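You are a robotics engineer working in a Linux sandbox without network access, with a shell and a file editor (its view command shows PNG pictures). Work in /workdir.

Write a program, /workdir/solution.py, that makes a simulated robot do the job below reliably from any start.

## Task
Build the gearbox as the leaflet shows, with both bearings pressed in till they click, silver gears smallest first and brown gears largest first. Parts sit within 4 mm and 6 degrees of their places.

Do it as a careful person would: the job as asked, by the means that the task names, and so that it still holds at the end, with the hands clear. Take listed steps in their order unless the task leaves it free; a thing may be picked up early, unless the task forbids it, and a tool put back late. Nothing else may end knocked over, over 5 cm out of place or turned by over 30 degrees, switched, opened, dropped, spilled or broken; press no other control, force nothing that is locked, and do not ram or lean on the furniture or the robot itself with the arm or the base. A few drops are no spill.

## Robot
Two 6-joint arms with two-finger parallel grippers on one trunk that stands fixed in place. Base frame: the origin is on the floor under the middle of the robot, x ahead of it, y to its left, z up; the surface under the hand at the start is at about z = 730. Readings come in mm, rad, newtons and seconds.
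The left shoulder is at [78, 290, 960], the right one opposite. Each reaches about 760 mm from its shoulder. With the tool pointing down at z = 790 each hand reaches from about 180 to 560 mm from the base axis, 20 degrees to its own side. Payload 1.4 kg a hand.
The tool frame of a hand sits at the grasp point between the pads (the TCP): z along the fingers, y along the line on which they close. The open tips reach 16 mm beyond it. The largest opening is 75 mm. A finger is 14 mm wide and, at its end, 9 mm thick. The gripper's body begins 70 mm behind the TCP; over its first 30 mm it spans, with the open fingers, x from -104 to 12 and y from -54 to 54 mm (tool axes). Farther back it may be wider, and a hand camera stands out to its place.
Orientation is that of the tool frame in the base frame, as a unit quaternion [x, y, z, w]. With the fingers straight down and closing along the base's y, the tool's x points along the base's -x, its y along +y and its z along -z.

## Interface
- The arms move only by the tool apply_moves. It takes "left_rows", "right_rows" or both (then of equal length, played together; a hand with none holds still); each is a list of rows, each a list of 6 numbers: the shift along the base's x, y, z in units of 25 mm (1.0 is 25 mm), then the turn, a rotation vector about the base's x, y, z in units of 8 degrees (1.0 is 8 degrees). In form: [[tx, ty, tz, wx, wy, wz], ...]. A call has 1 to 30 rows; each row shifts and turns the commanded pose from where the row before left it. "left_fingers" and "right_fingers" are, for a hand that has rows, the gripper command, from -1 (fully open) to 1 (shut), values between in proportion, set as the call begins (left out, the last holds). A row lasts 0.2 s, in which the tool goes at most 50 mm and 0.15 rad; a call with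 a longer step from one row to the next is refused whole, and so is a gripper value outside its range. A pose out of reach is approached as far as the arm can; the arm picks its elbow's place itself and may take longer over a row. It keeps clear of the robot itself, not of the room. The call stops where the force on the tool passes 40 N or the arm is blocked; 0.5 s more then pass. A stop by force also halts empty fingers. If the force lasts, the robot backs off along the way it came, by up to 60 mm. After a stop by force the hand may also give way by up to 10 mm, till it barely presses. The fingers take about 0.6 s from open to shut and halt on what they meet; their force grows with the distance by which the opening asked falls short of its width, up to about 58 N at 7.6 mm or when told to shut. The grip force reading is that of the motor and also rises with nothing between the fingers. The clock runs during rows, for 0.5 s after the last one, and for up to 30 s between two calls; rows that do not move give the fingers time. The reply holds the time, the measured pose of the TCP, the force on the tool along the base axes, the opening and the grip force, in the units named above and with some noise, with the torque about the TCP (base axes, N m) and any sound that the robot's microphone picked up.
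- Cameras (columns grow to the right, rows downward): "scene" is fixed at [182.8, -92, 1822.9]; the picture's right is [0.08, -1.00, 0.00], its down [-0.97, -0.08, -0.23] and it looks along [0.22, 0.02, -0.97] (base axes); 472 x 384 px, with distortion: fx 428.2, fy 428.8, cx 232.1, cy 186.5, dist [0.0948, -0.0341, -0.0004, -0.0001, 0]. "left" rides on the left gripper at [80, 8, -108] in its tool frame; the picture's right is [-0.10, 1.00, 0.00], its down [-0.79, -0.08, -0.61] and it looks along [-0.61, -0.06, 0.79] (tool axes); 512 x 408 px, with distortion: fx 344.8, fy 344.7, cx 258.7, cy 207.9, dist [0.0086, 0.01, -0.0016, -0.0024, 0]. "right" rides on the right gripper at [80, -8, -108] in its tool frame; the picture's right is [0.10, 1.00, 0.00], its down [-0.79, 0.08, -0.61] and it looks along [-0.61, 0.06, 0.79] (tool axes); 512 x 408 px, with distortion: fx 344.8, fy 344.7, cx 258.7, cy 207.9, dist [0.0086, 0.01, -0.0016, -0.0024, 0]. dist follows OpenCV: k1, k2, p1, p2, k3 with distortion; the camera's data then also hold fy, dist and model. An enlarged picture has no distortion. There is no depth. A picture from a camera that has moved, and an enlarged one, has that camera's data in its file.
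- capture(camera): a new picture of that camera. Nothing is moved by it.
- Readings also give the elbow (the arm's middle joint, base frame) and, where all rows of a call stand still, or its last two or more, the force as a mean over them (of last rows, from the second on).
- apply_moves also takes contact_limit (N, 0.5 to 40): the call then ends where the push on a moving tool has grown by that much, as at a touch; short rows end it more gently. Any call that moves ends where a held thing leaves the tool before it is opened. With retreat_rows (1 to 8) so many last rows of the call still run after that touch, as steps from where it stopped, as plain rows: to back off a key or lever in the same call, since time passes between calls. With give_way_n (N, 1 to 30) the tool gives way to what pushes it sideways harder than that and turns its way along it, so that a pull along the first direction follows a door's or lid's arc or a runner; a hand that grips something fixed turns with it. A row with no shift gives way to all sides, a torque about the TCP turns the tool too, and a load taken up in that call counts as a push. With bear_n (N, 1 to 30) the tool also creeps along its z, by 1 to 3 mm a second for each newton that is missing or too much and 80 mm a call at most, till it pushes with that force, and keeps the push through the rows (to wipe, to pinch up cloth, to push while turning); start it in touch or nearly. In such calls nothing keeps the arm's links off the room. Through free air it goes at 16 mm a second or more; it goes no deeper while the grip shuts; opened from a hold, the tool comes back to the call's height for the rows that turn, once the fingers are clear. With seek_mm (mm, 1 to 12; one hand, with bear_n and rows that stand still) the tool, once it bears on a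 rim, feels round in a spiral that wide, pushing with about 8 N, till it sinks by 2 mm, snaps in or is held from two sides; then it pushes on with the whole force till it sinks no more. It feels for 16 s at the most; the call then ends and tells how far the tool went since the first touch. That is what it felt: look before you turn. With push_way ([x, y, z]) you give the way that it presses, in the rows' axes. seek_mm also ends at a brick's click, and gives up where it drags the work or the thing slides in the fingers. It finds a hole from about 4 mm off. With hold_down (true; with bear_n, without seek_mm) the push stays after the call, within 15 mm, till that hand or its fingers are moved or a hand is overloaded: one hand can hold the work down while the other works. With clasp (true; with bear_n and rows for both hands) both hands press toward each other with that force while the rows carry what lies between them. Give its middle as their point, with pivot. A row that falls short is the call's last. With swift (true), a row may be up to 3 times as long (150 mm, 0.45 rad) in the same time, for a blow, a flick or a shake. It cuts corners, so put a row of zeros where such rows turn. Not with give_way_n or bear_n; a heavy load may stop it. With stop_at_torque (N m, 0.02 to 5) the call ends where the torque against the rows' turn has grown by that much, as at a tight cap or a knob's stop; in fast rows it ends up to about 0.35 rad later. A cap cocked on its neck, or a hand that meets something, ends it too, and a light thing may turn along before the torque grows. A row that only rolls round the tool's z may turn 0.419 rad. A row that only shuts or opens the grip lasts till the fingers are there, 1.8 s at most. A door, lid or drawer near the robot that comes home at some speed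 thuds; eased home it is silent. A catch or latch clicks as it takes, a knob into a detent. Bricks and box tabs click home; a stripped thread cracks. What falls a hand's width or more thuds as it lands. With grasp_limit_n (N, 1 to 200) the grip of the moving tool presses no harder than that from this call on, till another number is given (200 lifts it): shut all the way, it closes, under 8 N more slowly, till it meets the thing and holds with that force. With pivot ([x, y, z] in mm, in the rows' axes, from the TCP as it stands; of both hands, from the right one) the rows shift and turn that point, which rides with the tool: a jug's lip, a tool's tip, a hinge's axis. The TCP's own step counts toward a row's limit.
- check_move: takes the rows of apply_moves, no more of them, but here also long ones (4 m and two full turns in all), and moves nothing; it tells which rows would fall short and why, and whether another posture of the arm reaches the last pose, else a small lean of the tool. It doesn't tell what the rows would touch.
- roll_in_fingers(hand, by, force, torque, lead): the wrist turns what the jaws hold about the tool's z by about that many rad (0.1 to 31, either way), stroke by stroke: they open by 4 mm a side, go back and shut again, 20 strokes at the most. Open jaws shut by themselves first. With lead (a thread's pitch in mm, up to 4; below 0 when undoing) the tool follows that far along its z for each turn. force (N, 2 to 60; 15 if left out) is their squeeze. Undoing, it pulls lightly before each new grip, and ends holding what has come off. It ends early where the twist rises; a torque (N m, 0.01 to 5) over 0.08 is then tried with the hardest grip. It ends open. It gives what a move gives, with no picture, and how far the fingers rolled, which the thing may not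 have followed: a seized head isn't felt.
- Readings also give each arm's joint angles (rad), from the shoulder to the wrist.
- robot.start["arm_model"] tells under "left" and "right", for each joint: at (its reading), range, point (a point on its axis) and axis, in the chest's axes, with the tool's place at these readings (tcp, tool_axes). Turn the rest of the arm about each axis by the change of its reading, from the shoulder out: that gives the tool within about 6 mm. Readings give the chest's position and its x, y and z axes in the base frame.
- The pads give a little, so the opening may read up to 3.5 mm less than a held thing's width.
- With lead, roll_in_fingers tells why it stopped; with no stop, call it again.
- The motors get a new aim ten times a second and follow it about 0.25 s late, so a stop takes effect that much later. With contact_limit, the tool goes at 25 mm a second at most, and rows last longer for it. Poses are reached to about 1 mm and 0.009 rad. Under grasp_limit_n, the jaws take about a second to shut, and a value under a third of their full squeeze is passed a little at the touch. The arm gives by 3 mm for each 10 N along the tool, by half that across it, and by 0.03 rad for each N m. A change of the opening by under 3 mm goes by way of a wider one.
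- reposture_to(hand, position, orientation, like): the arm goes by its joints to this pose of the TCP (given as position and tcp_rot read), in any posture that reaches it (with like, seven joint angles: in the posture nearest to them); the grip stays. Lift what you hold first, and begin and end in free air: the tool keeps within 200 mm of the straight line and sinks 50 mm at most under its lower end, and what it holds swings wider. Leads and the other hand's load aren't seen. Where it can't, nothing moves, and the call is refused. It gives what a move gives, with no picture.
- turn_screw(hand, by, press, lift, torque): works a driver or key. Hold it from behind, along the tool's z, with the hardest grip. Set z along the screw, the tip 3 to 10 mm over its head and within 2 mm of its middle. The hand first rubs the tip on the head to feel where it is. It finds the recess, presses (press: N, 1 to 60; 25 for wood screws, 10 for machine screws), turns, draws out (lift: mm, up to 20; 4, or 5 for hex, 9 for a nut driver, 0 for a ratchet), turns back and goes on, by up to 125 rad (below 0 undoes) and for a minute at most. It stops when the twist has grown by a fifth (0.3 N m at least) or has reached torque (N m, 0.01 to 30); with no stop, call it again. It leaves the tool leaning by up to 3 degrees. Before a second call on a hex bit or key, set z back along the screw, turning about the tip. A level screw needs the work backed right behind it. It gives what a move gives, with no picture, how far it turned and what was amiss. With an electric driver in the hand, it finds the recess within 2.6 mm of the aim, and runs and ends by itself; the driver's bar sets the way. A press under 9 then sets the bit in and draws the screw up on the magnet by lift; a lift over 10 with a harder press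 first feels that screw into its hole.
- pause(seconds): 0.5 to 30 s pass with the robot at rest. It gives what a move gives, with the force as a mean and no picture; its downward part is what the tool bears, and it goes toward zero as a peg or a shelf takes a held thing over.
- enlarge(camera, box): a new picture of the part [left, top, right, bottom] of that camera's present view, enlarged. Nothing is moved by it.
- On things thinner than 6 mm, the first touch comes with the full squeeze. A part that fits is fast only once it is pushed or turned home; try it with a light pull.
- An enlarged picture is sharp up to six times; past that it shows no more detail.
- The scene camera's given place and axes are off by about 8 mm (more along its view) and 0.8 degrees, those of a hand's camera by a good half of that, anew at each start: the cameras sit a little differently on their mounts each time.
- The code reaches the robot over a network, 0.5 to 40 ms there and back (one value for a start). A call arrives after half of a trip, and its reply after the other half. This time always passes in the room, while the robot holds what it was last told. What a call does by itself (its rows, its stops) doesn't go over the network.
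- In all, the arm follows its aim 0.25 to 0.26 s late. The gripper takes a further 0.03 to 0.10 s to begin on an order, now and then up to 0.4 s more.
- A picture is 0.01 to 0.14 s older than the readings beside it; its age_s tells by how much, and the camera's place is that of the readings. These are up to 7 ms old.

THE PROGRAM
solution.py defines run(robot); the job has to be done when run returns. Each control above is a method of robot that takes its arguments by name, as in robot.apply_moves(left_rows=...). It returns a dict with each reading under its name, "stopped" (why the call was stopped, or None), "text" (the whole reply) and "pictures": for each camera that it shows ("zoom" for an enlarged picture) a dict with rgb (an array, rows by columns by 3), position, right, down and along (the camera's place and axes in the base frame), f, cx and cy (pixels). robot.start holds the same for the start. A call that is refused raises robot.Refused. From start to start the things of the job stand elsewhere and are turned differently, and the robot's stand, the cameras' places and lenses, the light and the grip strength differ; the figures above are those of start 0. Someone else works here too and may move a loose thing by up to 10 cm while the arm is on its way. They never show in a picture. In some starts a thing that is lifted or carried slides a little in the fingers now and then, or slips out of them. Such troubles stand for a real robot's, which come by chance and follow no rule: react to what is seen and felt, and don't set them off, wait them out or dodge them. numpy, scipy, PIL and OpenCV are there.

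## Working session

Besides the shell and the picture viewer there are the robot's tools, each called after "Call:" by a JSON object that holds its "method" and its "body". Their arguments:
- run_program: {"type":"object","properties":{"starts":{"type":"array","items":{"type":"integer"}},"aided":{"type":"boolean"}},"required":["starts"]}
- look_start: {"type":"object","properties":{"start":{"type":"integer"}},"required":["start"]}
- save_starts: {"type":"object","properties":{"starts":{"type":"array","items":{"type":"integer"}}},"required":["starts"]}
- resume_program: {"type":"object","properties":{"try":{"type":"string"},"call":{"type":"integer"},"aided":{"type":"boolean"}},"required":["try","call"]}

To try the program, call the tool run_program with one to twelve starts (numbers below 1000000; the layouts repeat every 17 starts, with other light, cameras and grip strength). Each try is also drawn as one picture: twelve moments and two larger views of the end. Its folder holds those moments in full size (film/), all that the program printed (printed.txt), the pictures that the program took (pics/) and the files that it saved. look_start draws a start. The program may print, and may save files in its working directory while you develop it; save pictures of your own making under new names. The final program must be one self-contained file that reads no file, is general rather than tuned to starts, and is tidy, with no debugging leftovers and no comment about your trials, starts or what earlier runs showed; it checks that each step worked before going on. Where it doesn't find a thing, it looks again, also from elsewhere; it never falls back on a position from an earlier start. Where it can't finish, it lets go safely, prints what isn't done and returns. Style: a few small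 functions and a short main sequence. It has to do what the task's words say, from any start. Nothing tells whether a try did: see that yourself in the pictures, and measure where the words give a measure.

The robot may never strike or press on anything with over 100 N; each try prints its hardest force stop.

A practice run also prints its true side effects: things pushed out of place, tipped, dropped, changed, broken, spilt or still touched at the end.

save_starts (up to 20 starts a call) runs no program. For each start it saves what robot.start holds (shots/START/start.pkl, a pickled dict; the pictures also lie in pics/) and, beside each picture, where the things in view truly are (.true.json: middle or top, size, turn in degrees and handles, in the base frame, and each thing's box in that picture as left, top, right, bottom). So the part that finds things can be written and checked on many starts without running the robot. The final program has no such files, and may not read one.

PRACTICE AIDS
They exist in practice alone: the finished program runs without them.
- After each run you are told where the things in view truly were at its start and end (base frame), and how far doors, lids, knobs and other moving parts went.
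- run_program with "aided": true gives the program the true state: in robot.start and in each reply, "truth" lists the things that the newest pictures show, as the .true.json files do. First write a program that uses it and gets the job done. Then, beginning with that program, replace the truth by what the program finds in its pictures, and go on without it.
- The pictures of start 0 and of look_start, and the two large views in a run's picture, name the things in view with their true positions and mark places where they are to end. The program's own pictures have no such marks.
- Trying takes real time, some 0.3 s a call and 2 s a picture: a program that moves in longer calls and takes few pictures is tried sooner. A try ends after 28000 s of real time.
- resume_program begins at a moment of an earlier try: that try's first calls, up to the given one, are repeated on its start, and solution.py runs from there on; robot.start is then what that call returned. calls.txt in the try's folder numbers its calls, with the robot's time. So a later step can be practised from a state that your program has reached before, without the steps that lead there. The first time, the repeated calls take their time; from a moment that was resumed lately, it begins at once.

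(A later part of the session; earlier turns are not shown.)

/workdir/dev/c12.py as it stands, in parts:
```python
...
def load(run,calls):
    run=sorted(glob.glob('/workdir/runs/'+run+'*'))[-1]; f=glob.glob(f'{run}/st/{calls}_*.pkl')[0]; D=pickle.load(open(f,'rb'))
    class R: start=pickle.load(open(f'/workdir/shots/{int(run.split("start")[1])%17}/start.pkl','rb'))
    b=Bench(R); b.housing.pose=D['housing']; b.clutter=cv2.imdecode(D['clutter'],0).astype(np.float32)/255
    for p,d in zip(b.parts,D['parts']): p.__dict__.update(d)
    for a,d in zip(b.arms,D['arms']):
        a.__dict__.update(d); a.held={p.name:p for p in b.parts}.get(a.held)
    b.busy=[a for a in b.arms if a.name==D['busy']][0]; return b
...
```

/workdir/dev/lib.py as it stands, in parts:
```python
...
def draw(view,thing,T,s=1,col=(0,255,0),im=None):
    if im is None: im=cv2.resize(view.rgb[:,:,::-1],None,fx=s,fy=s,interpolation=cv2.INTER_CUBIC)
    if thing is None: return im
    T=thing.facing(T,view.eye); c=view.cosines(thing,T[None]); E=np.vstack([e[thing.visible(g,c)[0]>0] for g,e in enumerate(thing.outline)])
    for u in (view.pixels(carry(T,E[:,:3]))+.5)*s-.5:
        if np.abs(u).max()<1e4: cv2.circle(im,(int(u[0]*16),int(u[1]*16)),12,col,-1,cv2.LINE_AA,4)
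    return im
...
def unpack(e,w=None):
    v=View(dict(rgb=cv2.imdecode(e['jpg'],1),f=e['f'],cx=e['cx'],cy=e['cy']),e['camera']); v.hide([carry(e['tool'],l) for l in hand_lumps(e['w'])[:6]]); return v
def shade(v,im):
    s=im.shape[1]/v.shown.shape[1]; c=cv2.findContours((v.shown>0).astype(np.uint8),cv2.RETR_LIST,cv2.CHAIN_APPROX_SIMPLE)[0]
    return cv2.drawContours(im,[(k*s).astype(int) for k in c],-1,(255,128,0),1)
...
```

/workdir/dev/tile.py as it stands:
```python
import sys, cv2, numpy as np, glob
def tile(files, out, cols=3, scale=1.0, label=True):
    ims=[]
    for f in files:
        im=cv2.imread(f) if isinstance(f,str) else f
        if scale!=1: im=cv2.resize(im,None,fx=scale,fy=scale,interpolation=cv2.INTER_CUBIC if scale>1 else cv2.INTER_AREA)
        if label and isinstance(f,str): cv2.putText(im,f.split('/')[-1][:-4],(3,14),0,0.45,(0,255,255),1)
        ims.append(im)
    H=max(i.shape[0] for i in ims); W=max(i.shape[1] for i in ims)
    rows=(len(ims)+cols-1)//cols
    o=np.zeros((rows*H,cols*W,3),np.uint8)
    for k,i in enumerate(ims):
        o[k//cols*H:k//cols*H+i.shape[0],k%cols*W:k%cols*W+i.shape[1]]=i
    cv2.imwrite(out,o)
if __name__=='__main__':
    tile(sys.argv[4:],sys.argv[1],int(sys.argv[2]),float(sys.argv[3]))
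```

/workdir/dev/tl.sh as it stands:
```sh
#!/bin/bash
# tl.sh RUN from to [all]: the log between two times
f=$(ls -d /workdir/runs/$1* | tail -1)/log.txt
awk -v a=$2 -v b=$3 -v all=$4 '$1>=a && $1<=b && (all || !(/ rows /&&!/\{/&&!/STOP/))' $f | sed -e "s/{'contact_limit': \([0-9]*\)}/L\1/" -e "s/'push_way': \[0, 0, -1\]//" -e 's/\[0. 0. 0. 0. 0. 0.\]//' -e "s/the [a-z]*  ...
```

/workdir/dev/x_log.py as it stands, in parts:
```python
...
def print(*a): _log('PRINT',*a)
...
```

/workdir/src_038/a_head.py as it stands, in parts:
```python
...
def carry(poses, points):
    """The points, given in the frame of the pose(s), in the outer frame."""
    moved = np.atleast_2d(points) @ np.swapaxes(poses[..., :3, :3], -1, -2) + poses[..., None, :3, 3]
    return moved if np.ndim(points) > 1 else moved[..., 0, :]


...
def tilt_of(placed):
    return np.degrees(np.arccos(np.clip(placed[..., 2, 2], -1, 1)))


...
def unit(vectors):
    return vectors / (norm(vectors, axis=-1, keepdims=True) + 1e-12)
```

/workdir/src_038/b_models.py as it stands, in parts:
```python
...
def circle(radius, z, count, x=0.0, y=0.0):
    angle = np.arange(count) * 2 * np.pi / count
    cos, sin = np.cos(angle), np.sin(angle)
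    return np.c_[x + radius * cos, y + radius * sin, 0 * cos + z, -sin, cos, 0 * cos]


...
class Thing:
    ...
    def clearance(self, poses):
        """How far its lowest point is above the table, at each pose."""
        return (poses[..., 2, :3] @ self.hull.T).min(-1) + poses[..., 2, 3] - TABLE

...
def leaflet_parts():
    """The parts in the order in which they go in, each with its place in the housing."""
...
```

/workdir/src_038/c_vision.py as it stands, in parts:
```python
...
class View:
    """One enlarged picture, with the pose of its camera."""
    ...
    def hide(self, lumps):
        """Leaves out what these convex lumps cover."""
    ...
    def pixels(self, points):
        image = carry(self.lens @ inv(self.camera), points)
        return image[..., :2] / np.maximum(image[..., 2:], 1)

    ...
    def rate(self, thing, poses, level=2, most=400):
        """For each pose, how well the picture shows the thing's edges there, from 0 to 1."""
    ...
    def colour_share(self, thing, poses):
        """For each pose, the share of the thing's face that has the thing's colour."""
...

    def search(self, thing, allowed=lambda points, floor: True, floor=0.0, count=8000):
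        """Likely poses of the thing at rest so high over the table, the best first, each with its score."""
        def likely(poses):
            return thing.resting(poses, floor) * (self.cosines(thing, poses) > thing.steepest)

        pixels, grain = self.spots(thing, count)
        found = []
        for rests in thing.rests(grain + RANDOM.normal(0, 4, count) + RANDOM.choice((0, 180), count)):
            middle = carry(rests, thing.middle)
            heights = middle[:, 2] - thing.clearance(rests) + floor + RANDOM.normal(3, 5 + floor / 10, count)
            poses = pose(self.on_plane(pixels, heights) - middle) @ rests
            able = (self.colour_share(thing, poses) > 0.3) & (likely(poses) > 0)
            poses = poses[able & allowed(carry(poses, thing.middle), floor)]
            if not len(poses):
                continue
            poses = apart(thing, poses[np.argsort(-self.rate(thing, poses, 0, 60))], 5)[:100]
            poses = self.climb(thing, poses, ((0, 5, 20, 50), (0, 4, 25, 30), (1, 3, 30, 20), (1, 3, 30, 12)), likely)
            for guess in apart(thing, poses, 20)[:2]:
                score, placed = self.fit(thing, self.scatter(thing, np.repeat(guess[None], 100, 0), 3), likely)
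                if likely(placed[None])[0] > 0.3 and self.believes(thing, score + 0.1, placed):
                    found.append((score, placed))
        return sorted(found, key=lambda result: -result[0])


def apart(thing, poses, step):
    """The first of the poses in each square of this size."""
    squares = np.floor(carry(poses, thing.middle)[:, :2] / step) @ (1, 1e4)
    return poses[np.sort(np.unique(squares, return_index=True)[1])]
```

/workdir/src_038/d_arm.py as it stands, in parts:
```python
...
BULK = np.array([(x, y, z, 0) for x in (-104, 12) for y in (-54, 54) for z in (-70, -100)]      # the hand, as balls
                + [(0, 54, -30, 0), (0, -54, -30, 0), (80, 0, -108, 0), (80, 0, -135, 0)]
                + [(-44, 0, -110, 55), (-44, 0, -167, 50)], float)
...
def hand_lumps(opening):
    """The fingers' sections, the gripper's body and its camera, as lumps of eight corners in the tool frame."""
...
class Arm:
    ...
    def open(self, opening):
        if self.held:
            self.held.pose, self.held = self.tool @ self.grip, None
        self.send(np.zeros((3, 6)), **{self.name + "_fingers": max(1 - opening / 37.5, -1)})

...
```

View /workdir/runs/038_start65/film.png

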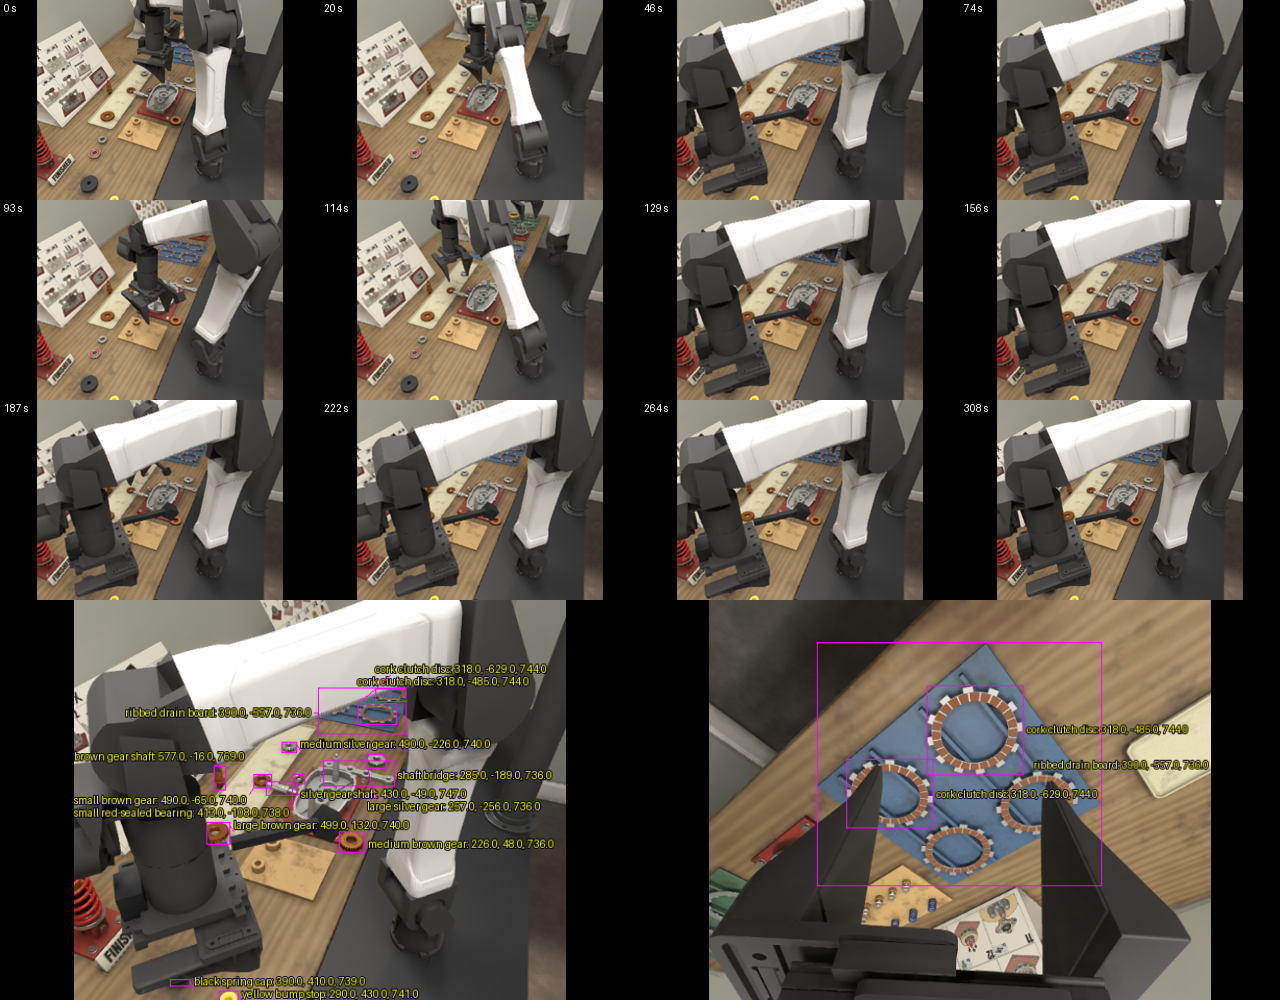

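```bash
cd /workdir/dev; grep -E "silver shaft" ../runs/038_start65/log.txt | sed -e 's/  */ /g' | cut -c1-150 | head; echo; grep -E "silver shaft" ../runs/038_start56/log.txt | sed -e 's/  */ /g' | cut -c1-150 | head; ls /workdir/shots | head -30 | tr '\n' ' '; ls /workdir/shots/14 /workdir/shots/14/pics; cat lib.py | head -40
```

```text
 79.5 see#21 silver shaft 0.38 c1.0 [ 239.9 -100.6 755.6] d [-0.1 -0.1 0.9] tilt 76.5
 79.5 see#22 silver shaft 0.37 c1.0 [ 239.8 -101.2 756.3] d [-0.2 0.4 1.6] tilt 73.6
 87.6 see#24 silver shaft 0.31 c1.0 [327.2 203.8 769.2] d [ 2.6 -2.8 -9. ] tilt 17.2
 112.8 see#35 silver shaft 0.65 c1.0 [415.2 -58.1 746.8] d [-0.4 1. 2.2] tilt 85.4
 149.7 see#46 silver shaft 0.70 c1.0 [414.8 -63.6 744. ] d [0.1 0.1 0.1] tilt 85.3
 302.2 PRINT Stopped, as the left arm was stopped on its way. Not built in: small bearing, large bearing, silver shaft, brown shaft, large brown gear,

 76.5 see#19 silver shaft 0.35 c1.0 [ 266.7 -110. 755.7] d [-2.7 13.4 18.3] tilt 76.1
 108.5 see#31 silver shaft 0.39 c1.0 [337.2 -0.7 765.9] d [0.3 3.9 7.3] tilt 1.5
 108.5 see#32 silver shaft 0.25 c1.0 [403.9 -99. 733. ] d [ 2.4 -7. -10.7] tilt 71.6
 121.8 see#36 silver shaft 0.36 c0.6 [ 269.3 -186.2 758.7] d [-0.9 0.8 3.6] tilt 8.0
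 134.2 see#41 silver shaft 0.33 c1.0 [ 451.3 -353.1 775.7] d [-2.9 0.2 3.5] tilt 2.4
 138.4 see#43 silver shaft 0.33 c1.0 [ 629.2 -242.4 755.4] d [-12.2 -5.9 14.8] tilt 64.1
 142.6 see#45 silver shaft 0.25 c1.0 [ 632.1 -110.7 748. ] d [ 8. 4.1 -6.3] tilt 75.4
 152.3 see#48 silver shaft 0.43 c1.0 [367.6 115.6 766.2] d [-31.7 -14. 18.1] tilt 73.9
 152.3 see#49 silver shaft 0.43 c0.9 [367.4 115.4 766.3] d [-42.7 -19.5 24.1] tilt 73.9
 166.1 see#51 silver shaft 0.28 c1.0 [419.2 248.2 727.3] d [ 36.1 11.1 -22.4] tilt 70.9
0 1 10 11 12 13 14 15 16 2 3 4 5 6 7 8 9 /workdir/shots/14:
pics
start.pkl

/workdir/shots/14/pics:
000_left.json
000_left.png
000_left.true.json
000_right.json
000_right.png
000_right.true.json
000_scene.json
000_scene.png
000_scene.true.json
import glob, json, pickle, sys, time
src=''.join(open(f).read() for f in sorted(glob.glob('/workdir/src/[a-y]_*.py')))
exec(compile(src,'/workdir/dev/all.py','exec')); open('/workdir/dev/all.py','w').write(src)
from tile import tile
np.set_printoptions(precision=2,suppress=True,linewidth=200)
cv2.setNumThreads(1)
def camT(p):
    T=np.eye(4); T[:3,:3]=Rotation.from_matrix(np.c_[p['right'],p['down'],p['along']]).as_matrix(); T[:3,3]=p['position']; return T
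def loadpic(f):
    p=json.load(open(f[:-4]+'.json')); p['rgb']=cv2.imread(f)[:,:,::-1].copy(); return p
def draw(view,thing,T,s=1,col=(0,255,0),im=None):
    if im is None: im=cv2.resize(view.rgb[:,:,::-1],None,fx=s,fy=s,interpolation=cv2.INTER_CUBIC)
    if thing is None: return im
    T=thing.facing(T,view.eye); c=view.cosines(thing,T[None]); E=np.vstack([e[thing.visible(g,c)[0]>0] for g,e in enumerate(thing.outline)])
    for u in (view.pixels(carry(T,E[:,:3]))+.5)*s-.5:
        if np.abs(u).max()<1e4: cv2.circle(im,(int(u[0]*16),int(u[1]*16)),12,col,-1,cv2.LINE_AA,4)
    return im
def short(n): return n.replace('red-sealed ','').replace('gear shaft','shaft').replace('shaft bridge','bridge')
def unpack(e,w=None):
    v=View(dict(rgb=cv2.imdecode(e['jpg'],1),f=e['f'],cx=e['cx'],cy=e['cy']),e['camera']); v.hide([carry(e['tool'],l) for l in hand_lumps(e['w'])[:6]]); return v
def shade(v,im):
    s=im.shape[1]/v.shown.shape[1]; c=cv2.findContours((v.shown>0).astype(np.uint8),cv2.RETR_LIST,cv2.CHAIN_APPROX_SIMPLE)[0]
    return cv2.drawContours(im,[(k*s).astype(int) for k in c],-1,(255,128,0),1)
def truth(layout):
    T={}
    for f in glob.glob(f'/workdir/shots/{layout%17}/pics/*.true.json'):
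        d=json.load(open(f)); d=d if isinstance(d,list) else d.get('things',d)
        for t in d: T[short(t['name'])]=t
    return T
```

```bash
cd /workdir/dev; for s in 65 56; do grep -E "see#" ../runs/038_start$s/log.txt | awk '$1>60' | sed -e 's/  */ /g' -e 's/\[ /[/g' -e 's/ d \[.*\]//' -e 's/see//' | cut -c1-70 | paste - - | head -24; echo; done
```

```text
 63.8 #17 housing 0.67 c1.0 [309.2 -63.5 750.3] tilt 0.3	 67.1 #18 housing 0.75 c1.0 [312.4 -65.5 750.2] tilt 0.4
 79.5 #20 medium brown gear 0.90 c1.0 [211.6 37.4 735.7] tilt 0.2	 79.5 #21 silver shaft 0.38 c1.0 [239.9 -100.6 755.6] tilt 76.5
 79.5 #22 silver shaft 0.37 c1.0 [239.8 -101.2 756.3] tilt 73.6	 87.6 #24 silver shaft 0.31 c1.0 [327.2 203.8 769.2] tilt 17.2
 95.0 #26 large bearing 0.99 c1.0 [426.1 301.5 735.4] tilt 0.7	 95.0 #27 small silver gear 0.91 c1.0 [434.5 239.3 736.9] tilt 0.4
 95.0 #28 large brown gear 0.79 c1.0 [482.8 126.3 739.3] tilt 0.4	 107.5 #31 brown shaft 0.71 c1.0 [567.3 -28. 763.5] tilt 0.8
 107.5 #32 small brown gear 0.80 c1.0 [477.2 -74.5 737.9] tilt 0.1	 107.5 #33 bridge 0.36 c0.9 [604. 76.8 749.4] tilt 22.7
 112.8 #35 silver shaft 0.65 c1.0 [415.2 -58.1 746.8] tilt 85.4	 126.5 #37 small bearing 0.91 c1.0 [398. -117.9 735.7] tilt 17.7
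 126.5 #38 large silver gear 0.53 c1.0 [241.1 -266.1 738.8] tilt 2.2	 133.3 #40 large silver gear 0.95 c1.0 [234.7 -271.7 735.3] tilt 1.1
 137.9 #42 medium silver gear 0.87 c1.0 [468.4 -241.2 736.3] tilt 1.0	 149.7 #46 silver shaft 0.70 c1.0 [414.8 -63.6 744. ] tilt 85.3
 194.3 #54 bridge 0.38 c0.4 [440.4 -33.5 727.7] tilt 7.6	

 60.2 #15 housing 0.67 c1.0 [338.3 -74.7 750.1] tilt 0.3	 63.7 #16 housing 0.76 c1.0 [334.1 -78.2 750.5] tilt 0.2
 76.5 #18 large bearing 1.00 c1.0 [237.8 10.8 734.8] tilt 0.1	 76.5 #19 silver shaft 0.35 c1.0 [266.7 -110. 755.7] tilt 76.1
 83.1 #21 small bearing 0.98 c1.0 [234.7 185.2 733.3] tilt 1.1	 83.1 #22 small silver gear 0.89 c1.0 [259.2 261. 739. ] tilt 0.4
 90.2 #24 medium brown gear 0.82 c1.0 [475.3 153.9 737.3] tilt 0.4	 90.2 #25 large brown gear 0.69 c1.0 [506. 74.5 736.9] tilt 0.6
 102.3 #28 small brown gear 0.84 c1.0 [500.7 -70. 738.5] tilt 0.0	 102.3 #29 large brown gear 0.77 c1.0 [509. 69.3 738.6] tilt 0.4
 108.5 #31 silver shaft 0.39 c1.0 [337.2 -0.7 765.9] tilt 1.5	 108.5 #32 silver shaft 0.25 c1.0 [403.9 -99. 733. ] tilt 71.6
 121.8 #34 bridge 0.92 c0.9 [241.9 -184.1 734. ] tilt 4.2	 121.8 #35 brown shaft 0.76 c1.0 [321.5 -188.6 776.2] tilt 0.1
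 121.8 #36 silver shaft 0.36 c0.6 [269.3 -186.2 758.7] tilt 8.0	 129.7 #38 medium silver gear 0.96 c1.0 [306. -328.3 735.6] tilt 0.9
 134.2 #40 large silver gear 0.81 c1.0 [515.6 -314.2 738.4] tilt 0.5	 134.2 #41 silver shaft 0.33 c1.0 [451.3 -353.1 775.7] tilt 2.4
 138.4 #43 silver shaft 0.33 c1.0 [629.2 -242.4 755.4] tilt 64.1	 142.6 #45 silver shaft 0.25 c1.0 [632.1 -110.7 748. ] tilt 75.4
 152.3 #48 silver shaft 0.43 c1.0 [367.6 115.6 766.2] tilt 73.9	 152.3 #49 silver shaft 0.43 c0.9 [367.4 115.4 766.3] tilt 73.9
 166.1 #51 silver shaft 0.28 c1.0 [419.2 248.2 727.3] tilt 70.9	 183.8 #55 silver shaft 0.38 c1.0 [607.3 -188.5 720.2] tilt 80.8
 187.5 #57 silver shaft 0.27 c1.0 [380. -133.4 780.5] tilt 71.6	 192.6 #59 silver shaft 0.30 c0.8 [373.7 -225.1 764.8] tilt 82.6
 192.6 #60 silver shaft 0.40 c1.0 [452.8 -238.5 724.2] tilt 84.2	 199.4 #62 silver shaft 0.31 c1.0 [445.2 -234.5 699.3] tilt 90.0
 205.4 #64 silver shaft 0.37 c1.0 [448.5 -419.7 760.7] tilt 77.6	 205.4 #65 silver shaft 0.34 c1.0 [448.6 -424.4 757.2] tilt 84.2
 209.5 #67 silver shaft 0.38 c1.0 [475. -447.5 740.5] tilt 69.1	 209.5 #68 silver shaft 0.36 c1.0 [472.4 -428.9 753.6] tilt 74.6
 213.8 #70 silver shaft 0.38 c1.0 [563.3 -185.2 755.1] tilt 64.1	 213.8 #71 silver shaft 0.35 c1.0 [573.6 -202.4 746.7] tilt 67.8
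 239.3 #76 silver shaft 0.31 c1.0 [534.1 18. 782.6] tilt 93.8	 239.3 #77 silver shaft 0.30 c1.0 [566. 128.2 739.8] tilt 80.6
 245.7 #79 silver shaft 0.22 c1.0 [635.5 -215.6 690.2] tilt 100.0	
```

```bash
cd /workdir/dev; cat > c30.py <<'E'
# c30.py RUN name x y z: survey views that hold this point; how often does search find the part there
from lib import *
run,name=sys.argv[1:3]; P=np.array(sys.argv[3:6],float); part={p.name:p for p in leaflet_parts()}[name]; ims=[]
d=glob.glob('/workdir/runs/%s*'%run)[0]
import os
for f in sorted(glob.glob(d+'/v/*.pkl'),key=lambda f:int(f.split('/')[-1][:-4])):
    n=int(f.split('/')[-1][:-4])
    if os.path.exists(f[:-4]+'.fit'): continue
    e=pickle.load(open(f,'rb')); v=unpack(e); u=v.pixels(P)
    if not(20<u[0]<492 and 20<u[1]<388) or n<12: continue
    res=[]
    for k in range(3):
        r=[(s,T) for s,T in v.search(part) if norm(carry(T,part.middle)-P)<35]; res.append(r[0] if r else (0,None))
    s,T=max(res,key=lambda r:r[0]); print(n,u.round(),'dist %.0f'%norm(v.eye-P),[round(float(r[0]),2) for r in res])
    im=draw(v,part if T is not None else None,T); cv2.circle(im,tuple(u.astype(int)),3,(0,0,255),-1); cv2.putText(im,str(n),(2,14),0,.5,(0,255,255)); ims.append(shade(v,im))
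    if len(ims)>=6: break
while len(ims)%3: ims.append(0*ims[0])
cv2.imwrite('t.png',np.vstack([np.hstack([cv2.resize(i,(512,409)) for i in ims[k:k+3]]) for k in range(0,len(ims),3)]))
E
python3 c30.py 038_start65 bridge 270 -200 736; cp t.png t2.png;  python3 c30.py 038_start56 "silver shaft" 462 35 746
```

```text
36 [155. 141.] dist 331 [0.9, 0.9, 0.9]
53 [130. 253.] dist 401 [0.0, 0.0, 0.0]
55 [308. 257.] dist 381 [0.0, 0.0, 0.0]
59 [ 70. 104.] dist 313 [0.0, 0.0, 0.0]
60 [298. 377.] dist 540 [0.54, 0.54, 0.0]
65 [ 66. 382.] dist 565 [0.0, 0.0, 0.0]
23 [ 45. 321.] dist 390 [0.53, 0.53, 0.53]
30 [342. 205.] dist 328 [0.0, 0.51, 0.0]
47 [244. 388.] dist 541 [0.0, 0.0, 0.0]
54 [326.  91.] dist 286 [0.0, 0.0, 0.0]
56 [350. 304.] dist 407 [0.0, 0.0, 0.0]
58 [445. 386.] dist 560 [0.0, 0.0, 0.0]
```

View /workdir/dev/t2.png

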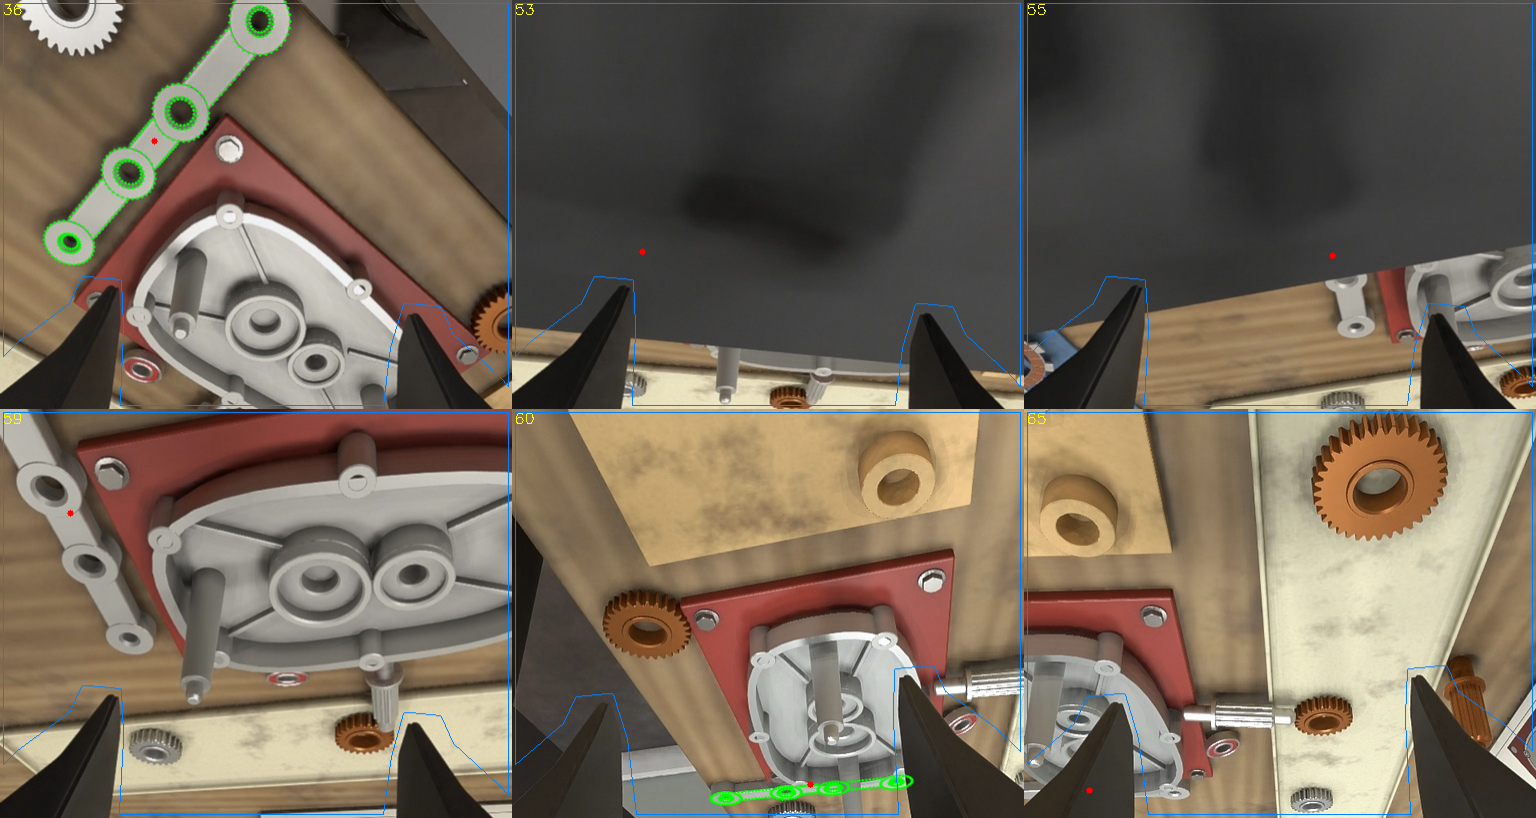

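View /workdir/dev/t.png

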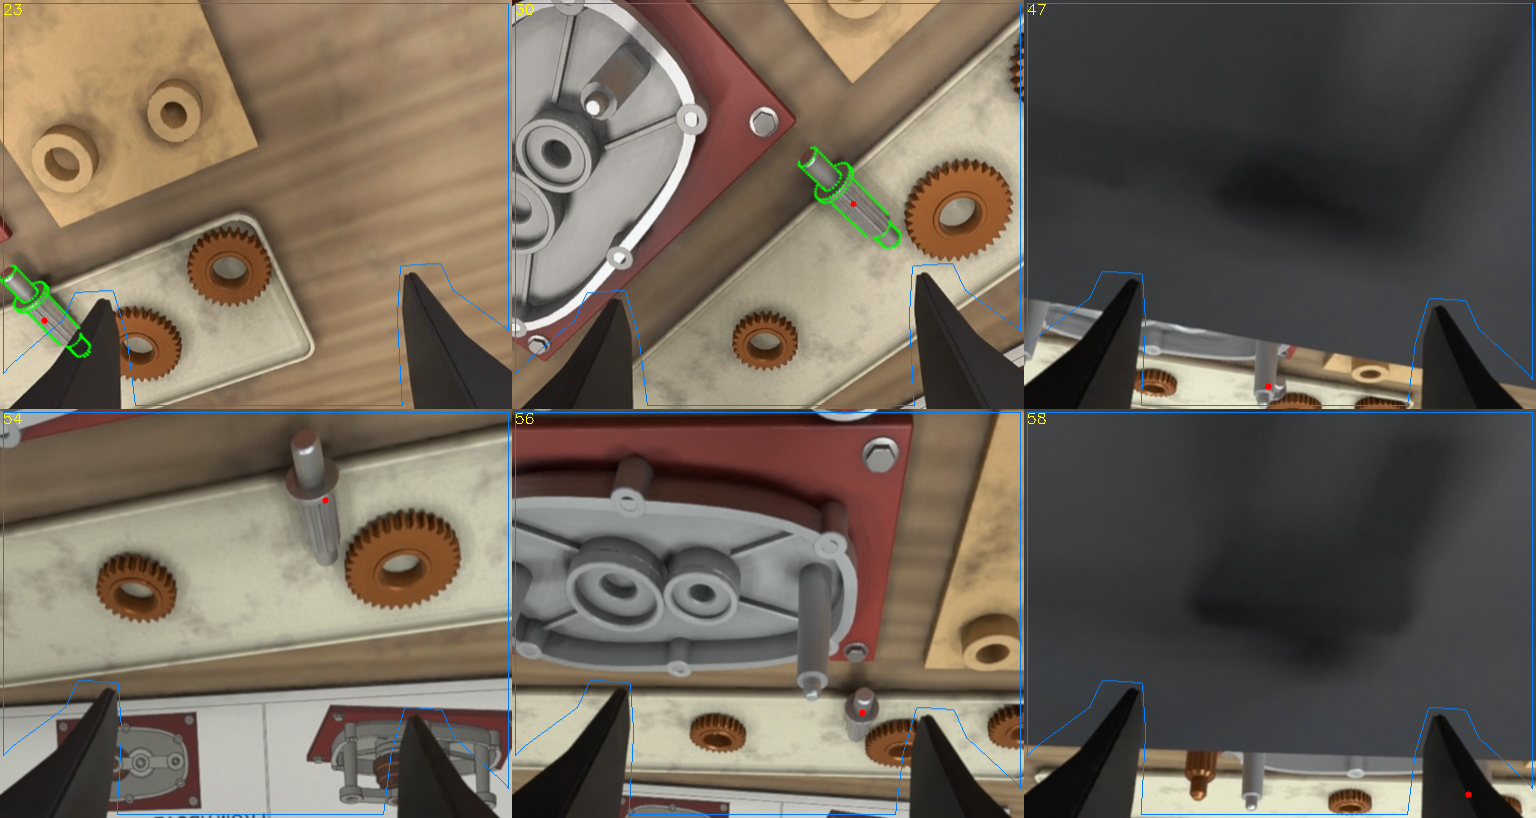

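```bash
cd /workdir/dev; cat > c31.py <<'E'
from lib import *
cases=[('038_start65',36,'bridge',(270,-200,736)),('038_start56',30,'silver shaft',(462,35,746)),('038_start56',23,'silver shaft',(462,35,746)),('038_start56',54,'silver shaft',(462,35,746))]
for run,n,name,P in cases:
    part={p.name:p for p in leaflet_parts()}[name]; v=unpack(pickle.load(open('/workdir/runs/%s/v/%d.pkl'%(run,n),'rb')))
    for count in (8000,24000):
        t=time.time(); res=[max([s for s,T in v.search(part,count=count) if norm(carry(T,part.middle)-P)<35],default=0) for k in range(12)]
        print(run,n,name,count,np.round(res,2),'%.2fs'%((time.time()-t)/12))
E
python3 c31.py
```

```text
038_start65 36 bridge 8000 [0.9  0.9  0.9  0.9  0.9  0.89 0.9  0.9  0.9  0.9  0.9  0.9 ] 0.27s
038_start65 36 bridge 24000 [0.9 0.9 0.9 0.9 0.9 0.9 0.9 0.9 0.9 0.9 0.9 0.9] 0.44s
038_start56 30 silver shaft 8000 [0.   0.   0.   0.   0.   0.51 0.51 0.   0.   0.51 0.   0.  ] 0.48s
038_start56 30 silver shaft 24000 [0.   0.   0.   0.   0.   0.51 0.   0.51 0.51 0.   0.   0.51] 0.88s
038_start56 23 silver shaft 8000 [0.53 0.   0.53 0.   0.   0.42 0.   0.53 0.   0.53 0.   0.53] 0.47s
038_start56 23 silver shaft 24000 [0.53 0.   0.53 0.41 0.   0.   0.43 0.53 0.43 0.53 0.43 0.53] 0.80s
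038_start56 54 silver shaft 8000 [0 0 0 0 0 0 0 0 0 0 0 0] 0.46s
038_start56 54 silver shaft 24000 [0 0 0 0 0 0 0 0 0 0 0 0] 0.81s
```

```bash
cd /workdir/dev; cat > c31.py <<'E'
from lib import *
e=pickle.load(open('/workdir/runs/038_start65/v/36.pkl','rb')); v=unpack(e); part=leaflet_parts()[-1]; P=np.array((270,-200,736))
*f,b,_=hand_lumps(e['w']); v.hide([carry(e['tool'],l) for l in f+[b[::2]]])
print(np.round([max([s for s,T in v.search(part) if norm(carry(T,part.middle)-P)<35],default=0) for k in range(60)],1))
s,T=v.search(part)[0]; print(s,T,v.colour_share(part,T[None]),part.clearance(T), v.shown.mean())
E
python3 c31.py; ./tl.sh 038_start65 112 134 all | cut -c1-150
```

```text
[0.9 0.9 0.9 0.9 0.9 0.9 0.9 0.9 0.9 0.9 0.9 0.9 0.9 0.9 0.  0.9 0.9 0.  0.9 0.9 0.9 0.9 0.9 0.9 0.9 0.9 0.9 0.9 0.9 0.9 0.9 0.9 0.9 0.9 0.9 0.9 0.9 0.9 0.9 0.9 0.9 0.9 0.9 0.9 0.9 0.9 0.  0.9 0.9
 0.  0.9 0.9 0.9 0.9 0.9 0.9 0.9 0.9 0.9 0.9]
0.8953370321582472 [[  -0.04    1.      0.    270.42]
 [  -1.     -0.04    0.02 -199.95]
 [   0.02    0.      1.    728.33]
 [   0.      0.      0.      1.  ]] [0.94] -1.949261640536747 0.87775344
 112.8 l rows 4 [-100.9 -19.1 16.1 7.6 12.1 -10.1] -> [372.7 46.6 926.2] F [3.8 -2.4 1. ] w 75.0 s0.18 
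 112.8 see#35 silver shaft 0.65 c1.0 [415.2 -58.1 746.8] d [-0.4 1. 2.2] tilt 85.4
 121.1 l rows 20 [-161.7 403.4 71.6 0.5 0.1 83.2] -> [208.9 448.3 1003.5] F [0.5 -0.2 -1. ] w 75.0 s0.40 
 126.5 r rows 20 [22.7 313.8 -63.3 0.9 -0.3 81.7] -> [227.8 -168.4 935. ] F [1.9 0.1 1.6] w 74.9 s0.00 
 126.5 see#37 small bearing 0.91 c1.0 [398. -117.9 735.7] d [-2.3 -1.2 3.4] tilt 17.7
 126.5 see#38 large silver gear 0.53 c1.0 [241.1 -266.1 738.8] d [0. 0. 0.] tilt 2.2
 133.3 r rows 12 [-0.5 -186.1 0.6 -0.4 -0.8 -46.7] -> [222.8 -338.7 935. ] F [0.8 -0.5 -0.7] w 74.9 s0.00 
 133.3 see#40 large silver gear 0.95 c1.0 [234.7 -271.7 735.3] d [0.8 0.5 -1.9] tilt 1.1
```

```bash
cd /workdir/dev; cat > c32.py <<'E'
from lib import *
part=leaflet_parts()[2]
for run,n,P in (('038_start56',30,(462,35,746)),('038_start56',23,(462,35,746))):
    v=unpack(pickle.load(open('/workdir/runs/%s/v/%d.pkl'%(run,n),'rb')))
    while 1:
        r=[(s,T) for s,T in v.search(part) if norm(carry(T,part.middle)-P)<35 and s>.5]
        if r: break
    T0=r[0][1]; m0=carry(T0,part.middle); print('true',m0,tilt_of(T0),[v.rate(part,T0[None],l)[0].round(2) for l in (0,1,2)])
    oc=View.climb
    def climb(self,th,poses,rounds,likely):
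        if len(poses)<=30: return oc(self,th,poses,rounds,likely)
        def rep(poses):
            d=norm(np.cross(carry(poses,th.middle)-m0,unit(m0-self.eye)),axis=1); a=np.degrees(np.arccos((poses[:,:3,2]@T0[:3,2]).clip(-1,1)))
            k=np.flatnonzero((d<12)&(a<25)); f=np.flatnonzero((d<20)&(a>155)); sc=self.rate(th,poses,1)
            return '%s/%s top%.2f me%.2f'%(k[:2],f[:2],sc.max(),sc[k].max(initial=0))
        if tilt_of(poses[0])<45: return oc(self,th,poses,rounds,likely)
        o=[rep(poses)]
        for r in rounds: poses=oc(self,th,poses,[r],likely); o.append(rep(poses))
        print(' | '.join(o)); return poses
    View.climb=climb
    for k in range(6): print('   ',[round(float(s),2) for s,T in v.search(part) if norm(carry(T,part.middle)-P)<35])
    View.climb=oc
E
python3 c32.py
```

```text
true [461.08  35.5  745.41] 100.32286552647551 [np.float64(0.22), np.float64(0.33), np.float64(0.51)]
[23 27]/[] top0.22 me0.17 | [44]/[] top0.23 me0.23 | [24]/[] top0.27 me0.24 | [1]/[] top0.27 me0.27 | [4]/[] top0.27 me0.27
    []
[14 45]/[] top0.24 me0.24 | [5]/[] top0.26 me0.26 | [29]/[] top0.28 me0.28 | [0]/[] top0.28 me0.28 | [2]/[] top0.28 me0.28
    []
[24 38]/[] top0.22 me0.20 | []/[] top0.24 me0.00 | []/[] top0.28 me0.00 | []/[] top0.27 me0.00 | []/[] top0.27 me0.00
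    []
[ 6 15]/[] top0.23 me0.23 | [33 49]/[] top0.24 me0.24 | [29]/[] top0.26 me0.26 | [1]/[] top0.31 me0.31 | [0]/[] top0.33 me0.33
    [0.51]
[46 94]/[] top0.21 me0.21 | [24 45]/[] top0.25 me0.25 | [12 27]/[] top0.26 me0.26 | [0 1]/[] top0.29 me0.29 | [1 2]/[] top0.29 me0.29
    [0.51]
[]/[] top0.22 me0.00 | []/[] top0.25 me0.00 | []/[] top0.25 me0.00 | []/[] top0.26 me0.00 | []/[] top0.26 me0.00
    []
true [462.25  35.26 739.42] 99.37722063792842 [np.float64(0.25), np.float64(0.38), np.float64(0.53)]
[ 7 13]/[] top0.25 me0.25 | []/[] top0.23 me0.00 | []/[] top0.24 me0.00 | []/[] top0.24 me0.00 | []/[] top0.26 me0.00
    []
[ 1 22]/[74 75] top0.30 me0.30 | [15 16]/[] top0.31 me0.31 | [1 4]/[] top0.32 me0.32 | [0 2]/[] top0.36 me0.36 | [0 1]/[] top0.36 me0.36
    [0.53]
[0 1]/[] top0.22 me0.21 | [3 4]/[] top0.28 me0.28 | []/[] top0.27 me0.00 | []/[] top0.31 me0.00 | []/[] top0.32 me0.00
    [0.43]
[70]/[88] top0.30 me0.30 | [23]/[] top0.30 me0.30 | []/[] top0.28 me0.00 | []/[] top0.29 me0.00 | []/[] top0.28 me0.00
    [0.42]
[14 37]/[92] top0.27 me0.23 | [28 34]/[] top0.27 me0.25 | [16]/[] top0.27 me0.25 | [0]/[] top0.34 me0.34 | [0]/[] top0.34 me0.34
    [0.53]
[61]/[] top0.29 me0.29 | [2]/[] top0.30 me0.30 | []/[] top0.29 me0.00 | []/[] top0.26 me0.00 | []/[] top0.30 me0.00
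    [0.43]
```

```bash
cd /workdir/dev; ls ../runs | grep -E "^03[1-8]_start(5|22|39|56|12|29|46|63|14|31|48|65)$" | tr '\n' ' '; cat > c33.py <<'E'
from lib import *
import re,os,inspect,textwrap
part=leaflet_parts()[2]; cases=[]
for d in sorted(glob.glob('/workdir/runs/03[138]_start*')):
    s=int(d.split('start')[-1])
    if s%17 not in(5,12,14): continue
    log=open(d+'/log.txt').read(); m=re.search(r'map .*silver shaft \[\s*(-?\d+)\s+(-?\d+)\s+(\d+)\]',log)
    P=np.array(m.groups(),float) if m else {56:np.array((462,35,746.)),65:np.array((415,-60,746.))}[s]
    for n in range(15,50):
        f=d+'/v/%d.pkl'%n
        if os.path.exists(f[:-4]+'.fit') or not os.path.exists(f): continue
        v=unpack(pickle.load(open(f,'rb'))); u=v.pixels(P)
        if 40<u[0]<470 and 40<u[1]<330 and v.shown[int(u[1]),int(u[0])] and norm(v.eye-P)<420: cases.append((s,n,v,P))
src=textwrap.dedent(src[src.index('    def search('):src.index('def apart(')])
def variant(*subs):
    s=src
    for a,b in subs: assert a in s,a; s=s.replace(a,b)
    g={}; exec(s,globals(),g); return g['search']
V={'base':variant(),'top5':variant(('20)[:2]','20)[:5]'),('(1, 3, 30, 12)','(1, 3, 30, 20)'),('(1, 3, 30, 20), (1','(1, 3, 30, 30), (1')),
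 'lvl1':variant(('20)[:2]','20)[:4]'),('((0, 5, 20, 50), (0, 4, 25, 30), (1, 3, 30, 20), (1, 3, 30, 12))','((0, 5, 20, 70), (1, 4, 25, 40), (1, 3, 30, 25), (1, 3, 30, 16))'))}
print([(s,n) for s,n,_,_ in cases])
for k,f in V.items():
    t=time.time(); r=[sum(any(s>.48 and norm(carry(T,part.middle)-P)<35 for s,T in f(v,part)) for _ in range(5)) for _,_,v,P in cases]
    print(k,r,sum(r),'%.2fs'%((time.time()-t)/5/len(cases)),flush=True)
E
python3 c33.py
```

```text
031_start29 031_start48 033_start39 038_start56 038_start63 038_start65 [(29, 17), (29, 20), (29, 49), (48, 31), (48, 43), (39, 24), (39, 32), (56, 23), (56, 30), (63, 28), (65, 34), (65, 45)]
base [1, 3, 0, 0, 5, 0, 0, 2, 2, 0, 5, 5] 23 0.49s
top5 [2, 3, 0, 0, 5, 0, 0, 4, 1, 0, 5, 5] 25 0.84s
lvl1 [1, 3, 0, 0, 5, 0, 0, 4, 1, 0, 5, 5] 24 0.68s
```

```bash
cd /workdir/dev; ls ../runs/038_start65/v | sort -n | tail -2; grep -h "blocked" ../runs/03[1-8]*/log.txt | cut -c1-200 | head -5; cat > c34.py <<'E'
from lib import *
R=[]
for f in glob.glob('/workdir/runs/03[38]_start*/v/*.pkl'):
    e=pickle.load(open(f,'rb')); base=np.array([60,300*(1 if e['h']=='left' else -1),960.]); p=carry(e['tool'],BULK[:,:3])
    d=np.hypot(norm((p-base)[:,:2],axis=1),np.maximum(p[:,2]-1020,0))-BULK[:,3]; R.append((d.min(),f[14:],e['tool'][:3,3].round(),p[d.argmin()].round(),d.argmin(),(180-tilt_of(e['tool'])).round()))
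for r in sorted(R,key=lambda r:r[0])[:14]: print(*r)
E
python3 c34.py; python3 - <<'E'
import pickle,numpy as np
np.set_printoptions(precision=0,suppress=True)
s=pickle.load(open('/workdir/shots/14/start.pkl','rb'))
for j in s['arm_model']['left']['joints'] if isinstance(s['arm_model']['left'],dict) and 'joints' in s['arm_model']['left'] else s['arm_model']['left'].items(): print(j)
E
```

```text
71.pkl
72.pkl
 386.6   r rows 23 [ 58.7  -8.6 -68.2  -0.4  -0.5  -0.3] {'contact_limit': 14} -> [ 758.4 -394.5  801.3] F [ 1.   0.  -0.1] w 0.0 s1.08 STOP the arm was blocked; the command stops so far: 1
 302.2   l rows 7 [  3.8 115.6  11.1   6.5   5.5  27.4]  -> [172.4 129.3 902.5] F [0.1 0.6 0.1] w 75.2 s0.27 STOP the arm was blocked (arm near th stops so far: 1
49.23749196317481 033_start36/v/207.pkl [186. 221. 886.] [107. 314. 985.] 11 20.0
49.81882362508173 033_start36/v/91.pkl [188. 219. 886.] [108. 312. 985.] 11 20.0
50.14749085201075 033_start36/v/114.pkl [187. 219. 886.] [109. 311. 986.] 11 20.0
50.14942747680896 033_start36/v/127.pkl [187. 218. 886.] [109. 311. 986.] 11 20.0
50.31810795824751 033_start36/v/156.pkl [189. 218. 886.] [109. 310. 985.] 11 20.0
50.40362322610406 033_start36/v/189.pkl [186. 218. 885.] [109. 312. 985.] 11 20.0
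50.70604004789392 033_start36/v/81.pkl [188. 219. 885.] [109. 311. 985.] 11 20.0
51.04114306891205 033_start36/v/102.pkl [188. 220. 885.] [110. 312. 985.] 11 20.0
51.603243017750714 033_start36/v/72.pkl [188. 220. 884.] [110. 313. 984.] 11 20.0
51.70872221746281 033_start36/v/172.pkl [189. 219. 885.] [110. 312. 984.] 11 20.0
52.00325106267882 033_start36/v/141.pkl [186. 222. 886.] [110. 315. 985.] 11 20.0
61.0533881522955 038_start65/v/55.pkl [ 107. -190.  915.] [ 111. -196. 1033.] 12 19.0
62.41931003850485 038_start56/v/62.pkl [ 125. -202.  915.] [  92. -246.  942.] 9 17.0
62.51741052623865 038_start56/v/61.pkl [ 125. -202.  915.] [  92. -246.  942.] 9 17.0Traceback (most recent call last):
  File "<stdin>", line 4, in <module>
KeyError: 'arm_model'
```

```bash
cd /workdir/dev; ./tl.sh 038_start54 318 357 | cut -c1-150| tail -16; echo; ./tl.sh 038_start63 365 404 | cut -c1-150 | tail -12; echo; ./tl.sh 038_start62 255 342 | cut -c1-150 | tail -42
```

```text
 327.3 see#79 silver shaft 0.63 c1.0 [304.5 313.1 768.4] d [-4.1 2.1 -1.9] tilt 0.8
 327.3 plan silver shaft cost 2.0 left slant 20 off 0 pitch 21 head 82 skew 0 play 14 at [304.5 313.1 768.4]
 339.8 l rows 3 fingers 0.18 -> [310.8 302.4 857.1] F [-0.7 -0.4 -0.3] w 30.3 s0.00 
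 342.7 l rows 8 [-6.7 6.6 -14.9 0.5 -0.9 -0.2] L14 -> [302.1 309.5 842.9] F [-0.3 0.6 1.1] w 30.3 s0.00 
 342.7 see#81 silver shaft 0.77 c1.0 [306. 312.5 769.6] d [1.4 -0.6 1.3] tilt 1.1
 344.9 l rows 7 [3.8 0.3 -15.5 0.5 0.2 0.2] L14 -> [304.3 308.8 828. ] F [0.3 1.4 1.3] w 30.3 s0.00 
 344.9 see#82 silver shaft 0.78 c1.0 [306.4 313.2 770.3] d [0.4 0.7 0.6] tilt 1.1
 344.9 steer off 1.59
 347.6 l rows 9 [1.5 0.3 -39.9 0. 0. -0. ] L14 -> [305.9 308.3 786.8] F [-0.8 -0.5 2. ] w 30.3 s0.00 
 347.6 see#83 silver shaft 0.67 c1.0 [306.5 312.3 769.3] d [0.1 -0.9 -1. ] tilt 1.0
 350.3 l rows 5 fingers 1 -> [306.1 308.7 786.7] F [-1.7 -0.1 0.5] w 15.3 s0.00 
 350.3 SOUND thud clicks 0
 356.5 l rows 3 fingers 0.18 -> [307.4 308.8 898.7] F [2.3 0.3 0.5] w 30.1 s0.00 
 356.5 PRINT Trying again: the silver shaft is not where it should be.
 356.5 == survey

 387.1 SOUND snap clicks 2
 389.1 l rows 6 [0. 0. -24. 0. -0. 0.] L12 -> [370.6 -21.7 781. ] F [-0.9 1.6 2.3] w 25.4 s0.00 STOP force heard: snap
 392.9 == inspect large bearing calls 229
 392.9 see#96 housing 0.71 c1.0 [372.5 2.9 751.2] d [0.8 2.4 1.2] tilt 0.3
 392.9 see#97 large bearing 0.94 c1.0 [371.7 -20.7 757.2] d [-0.1 0.1 -0.9] tilt 0.3
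 392.9 MISFIT large bearing True [0.1 0.3 -0.8] 0.0
 392.9 == pick silver shaft calls 231
 392.9 plan silver shaft cost 521.6 left slant 20 off 0 pitch 53 head -177 skew 0 play 14 at [431. 63.9 744.7]
 403.2 see#98 housing 0.75 c1.0 [371.7 3. 751. ] d [0.1 2.4 1. ] tilt 0.2
 403.2 see#99 silver shaft 0.18 c1.0 [398. 56.6 768. ] d [-33. -7.3 23.4] tilt 67.1
 403.2 PRINT Trying again: the silver shaft is not where it should be.
 403.2 == survey

 271.4 see#65 housing 0.74 c1.0 [489.5 -134.3 751.1] d [-0.2 1. 1.1] tilt 0.2
 271.4 see#66 small bearing 0.94 c1.0 [562.6 -61. 741. ] d [-1. 0.5 -2.3] tilt 0.7
 271.4 see#68 large brown gear 0.66 c1.0 [677.2 -39.5 742.2] d [1.2 0.5 -0.7] tilt 0.3
 271.4 plan small bearing cost 41.9 right slant 25 off 3 pitch 26 head 45 skew 8 play 12 at [562.5 -61. 741. ]
 281.9 r rows 3 fingers -0.06 -> [534.5 -109.7 867.5] F [-2.9 -1.7 0.1] w 40.1 s0.14 
 288.3 r rows 25 [27.1 44.2 -82.8 -0.1 1.5 0.3] L14 -> [558.1 -68.1 780.5] F [0.4 0.2 0. ] w 40.1 s0.76 
 288.3 see#69 small bearing 0.87 c1.0 [568.1 -63.1 742.5] d [5.6 -2.1 1.5] tilt 0.9
 292.2 r rows 6 [8.5 -0.2 -9. 0.2 -0.8 -0.5] L14 -> [566.7 -66.7 769.3] F [-0.2 0. 1.3] w 40.1 s0.84 
 292.2 see#70 small bearing 0.72 c1.0 [570.8 -61.3 741.1] d [2.8 1.9 -1.4] tilt 1.2
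 296.4 r rows 7 [2.6 2.4 0.4 -0. -0.2 0.1] L14 -> [569.1 -64.5 767.9] F [-1.5 -0.8 1.5] w 40.1 s0.92 
 296.4 see#71 small bearing 0.69 c1.0 [577. -57.7 741.2] d [6.2 3.6 0.1] tilt 1.3
 299.5 r rows 7 [5.8 2.8 1.9 -0.1 -0.2 0.1] L14 -> [575.1 -61.5 776.1] F [-1.6 -1.1 0.7] w 40.1 s0.92 
 299.5 see#72 small bearing 0.82 c1.0 [566.1 -61.5 742.3] d [-10.8 -3.7 1.1] tilt 1.0
 303.6 r rows 7 [-7.7 -4.8 -1.8 -0.6 0.7 -0.1] L14 -> [572.6 -60.5 791.6] F [-0.9 -1.5 0.1] w 40.1 s0.77 STOP force
 303.6 see#73 small bearing 0.89 c1.0 [567.5 -58.6 742.7] d [1.4 2.9 0.4] tilt 0.8
 307.9 r rows 8 [-8.4 -6.4 -21.4 -2.1 3.2 -0.2] L14 -> [567. -62.6 772.4] F [-4.8 -1.4 0.9] w 40.1 s0.87 
 307.9 see#74 small bearing 0.84 c1.0 [571.2 -61.4 743.8] d [3.7 -2.8 1.2] tilt 0.7
 311.9 r rows 6 [2.5 -3.7 -1.5 -0.2 0.2 -0. ] L14 -> [570.9 -66.5 773.8] F [-1.2 0. 2. ] w 40.1 s0.93 
 311.9 see#75 small bearing 0.75 c1.0 [575.5 -58.3 742. ] d [4.3 3.2 -1.9] tilt 1.1
 311.9 steer off 5.77
 311.9 PRINT Trying again: the hand did not get over the small bearing.
 320.1 == pick small bearing calls 191
 320.1 plan small bearing cost 26.3 right slant 25 off 3 pitch 25 head 4 skew 0 play 14 at [575.5 -58.4 742. ]
 325.6 see#76 housing 0.71 c1.0 [492.5 -134. 752. ] d [2.9 1.2 2. ] tilt 0.3
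 325.6 see#77 small bearing 0.94 c1.0 [562.2 -61.3 741.4] d [-13.3 -2.9 -0.6] tilt 0.7
 325.6 plan small bearing cost 44.7 right slant 25 off 3 pitch 25 head -11 skew 0 play 14 at [562.1 -61.3 741.4]
 336.4 r rows 3 fingers -0.12 -> [532.2 -49.5 863.6] F [-3.3 -2.4 -0.3] w 41.7 s0.62 
 341.1 r rows 21 [26. -11. -78.5 -0.4 1. 0.4] L14 -> [552.5 -63.4 788.4] F [0. 0. 1.2] w 41.7 s0.61 
 341.1 see#79 small bearing 0.23 c0.0 [560.5 -43. 754.1] d [-1.6 18.4 12.7] tilt 15.2
 341.1 PRINT Trying again: the small bearing is not where it should be.
```

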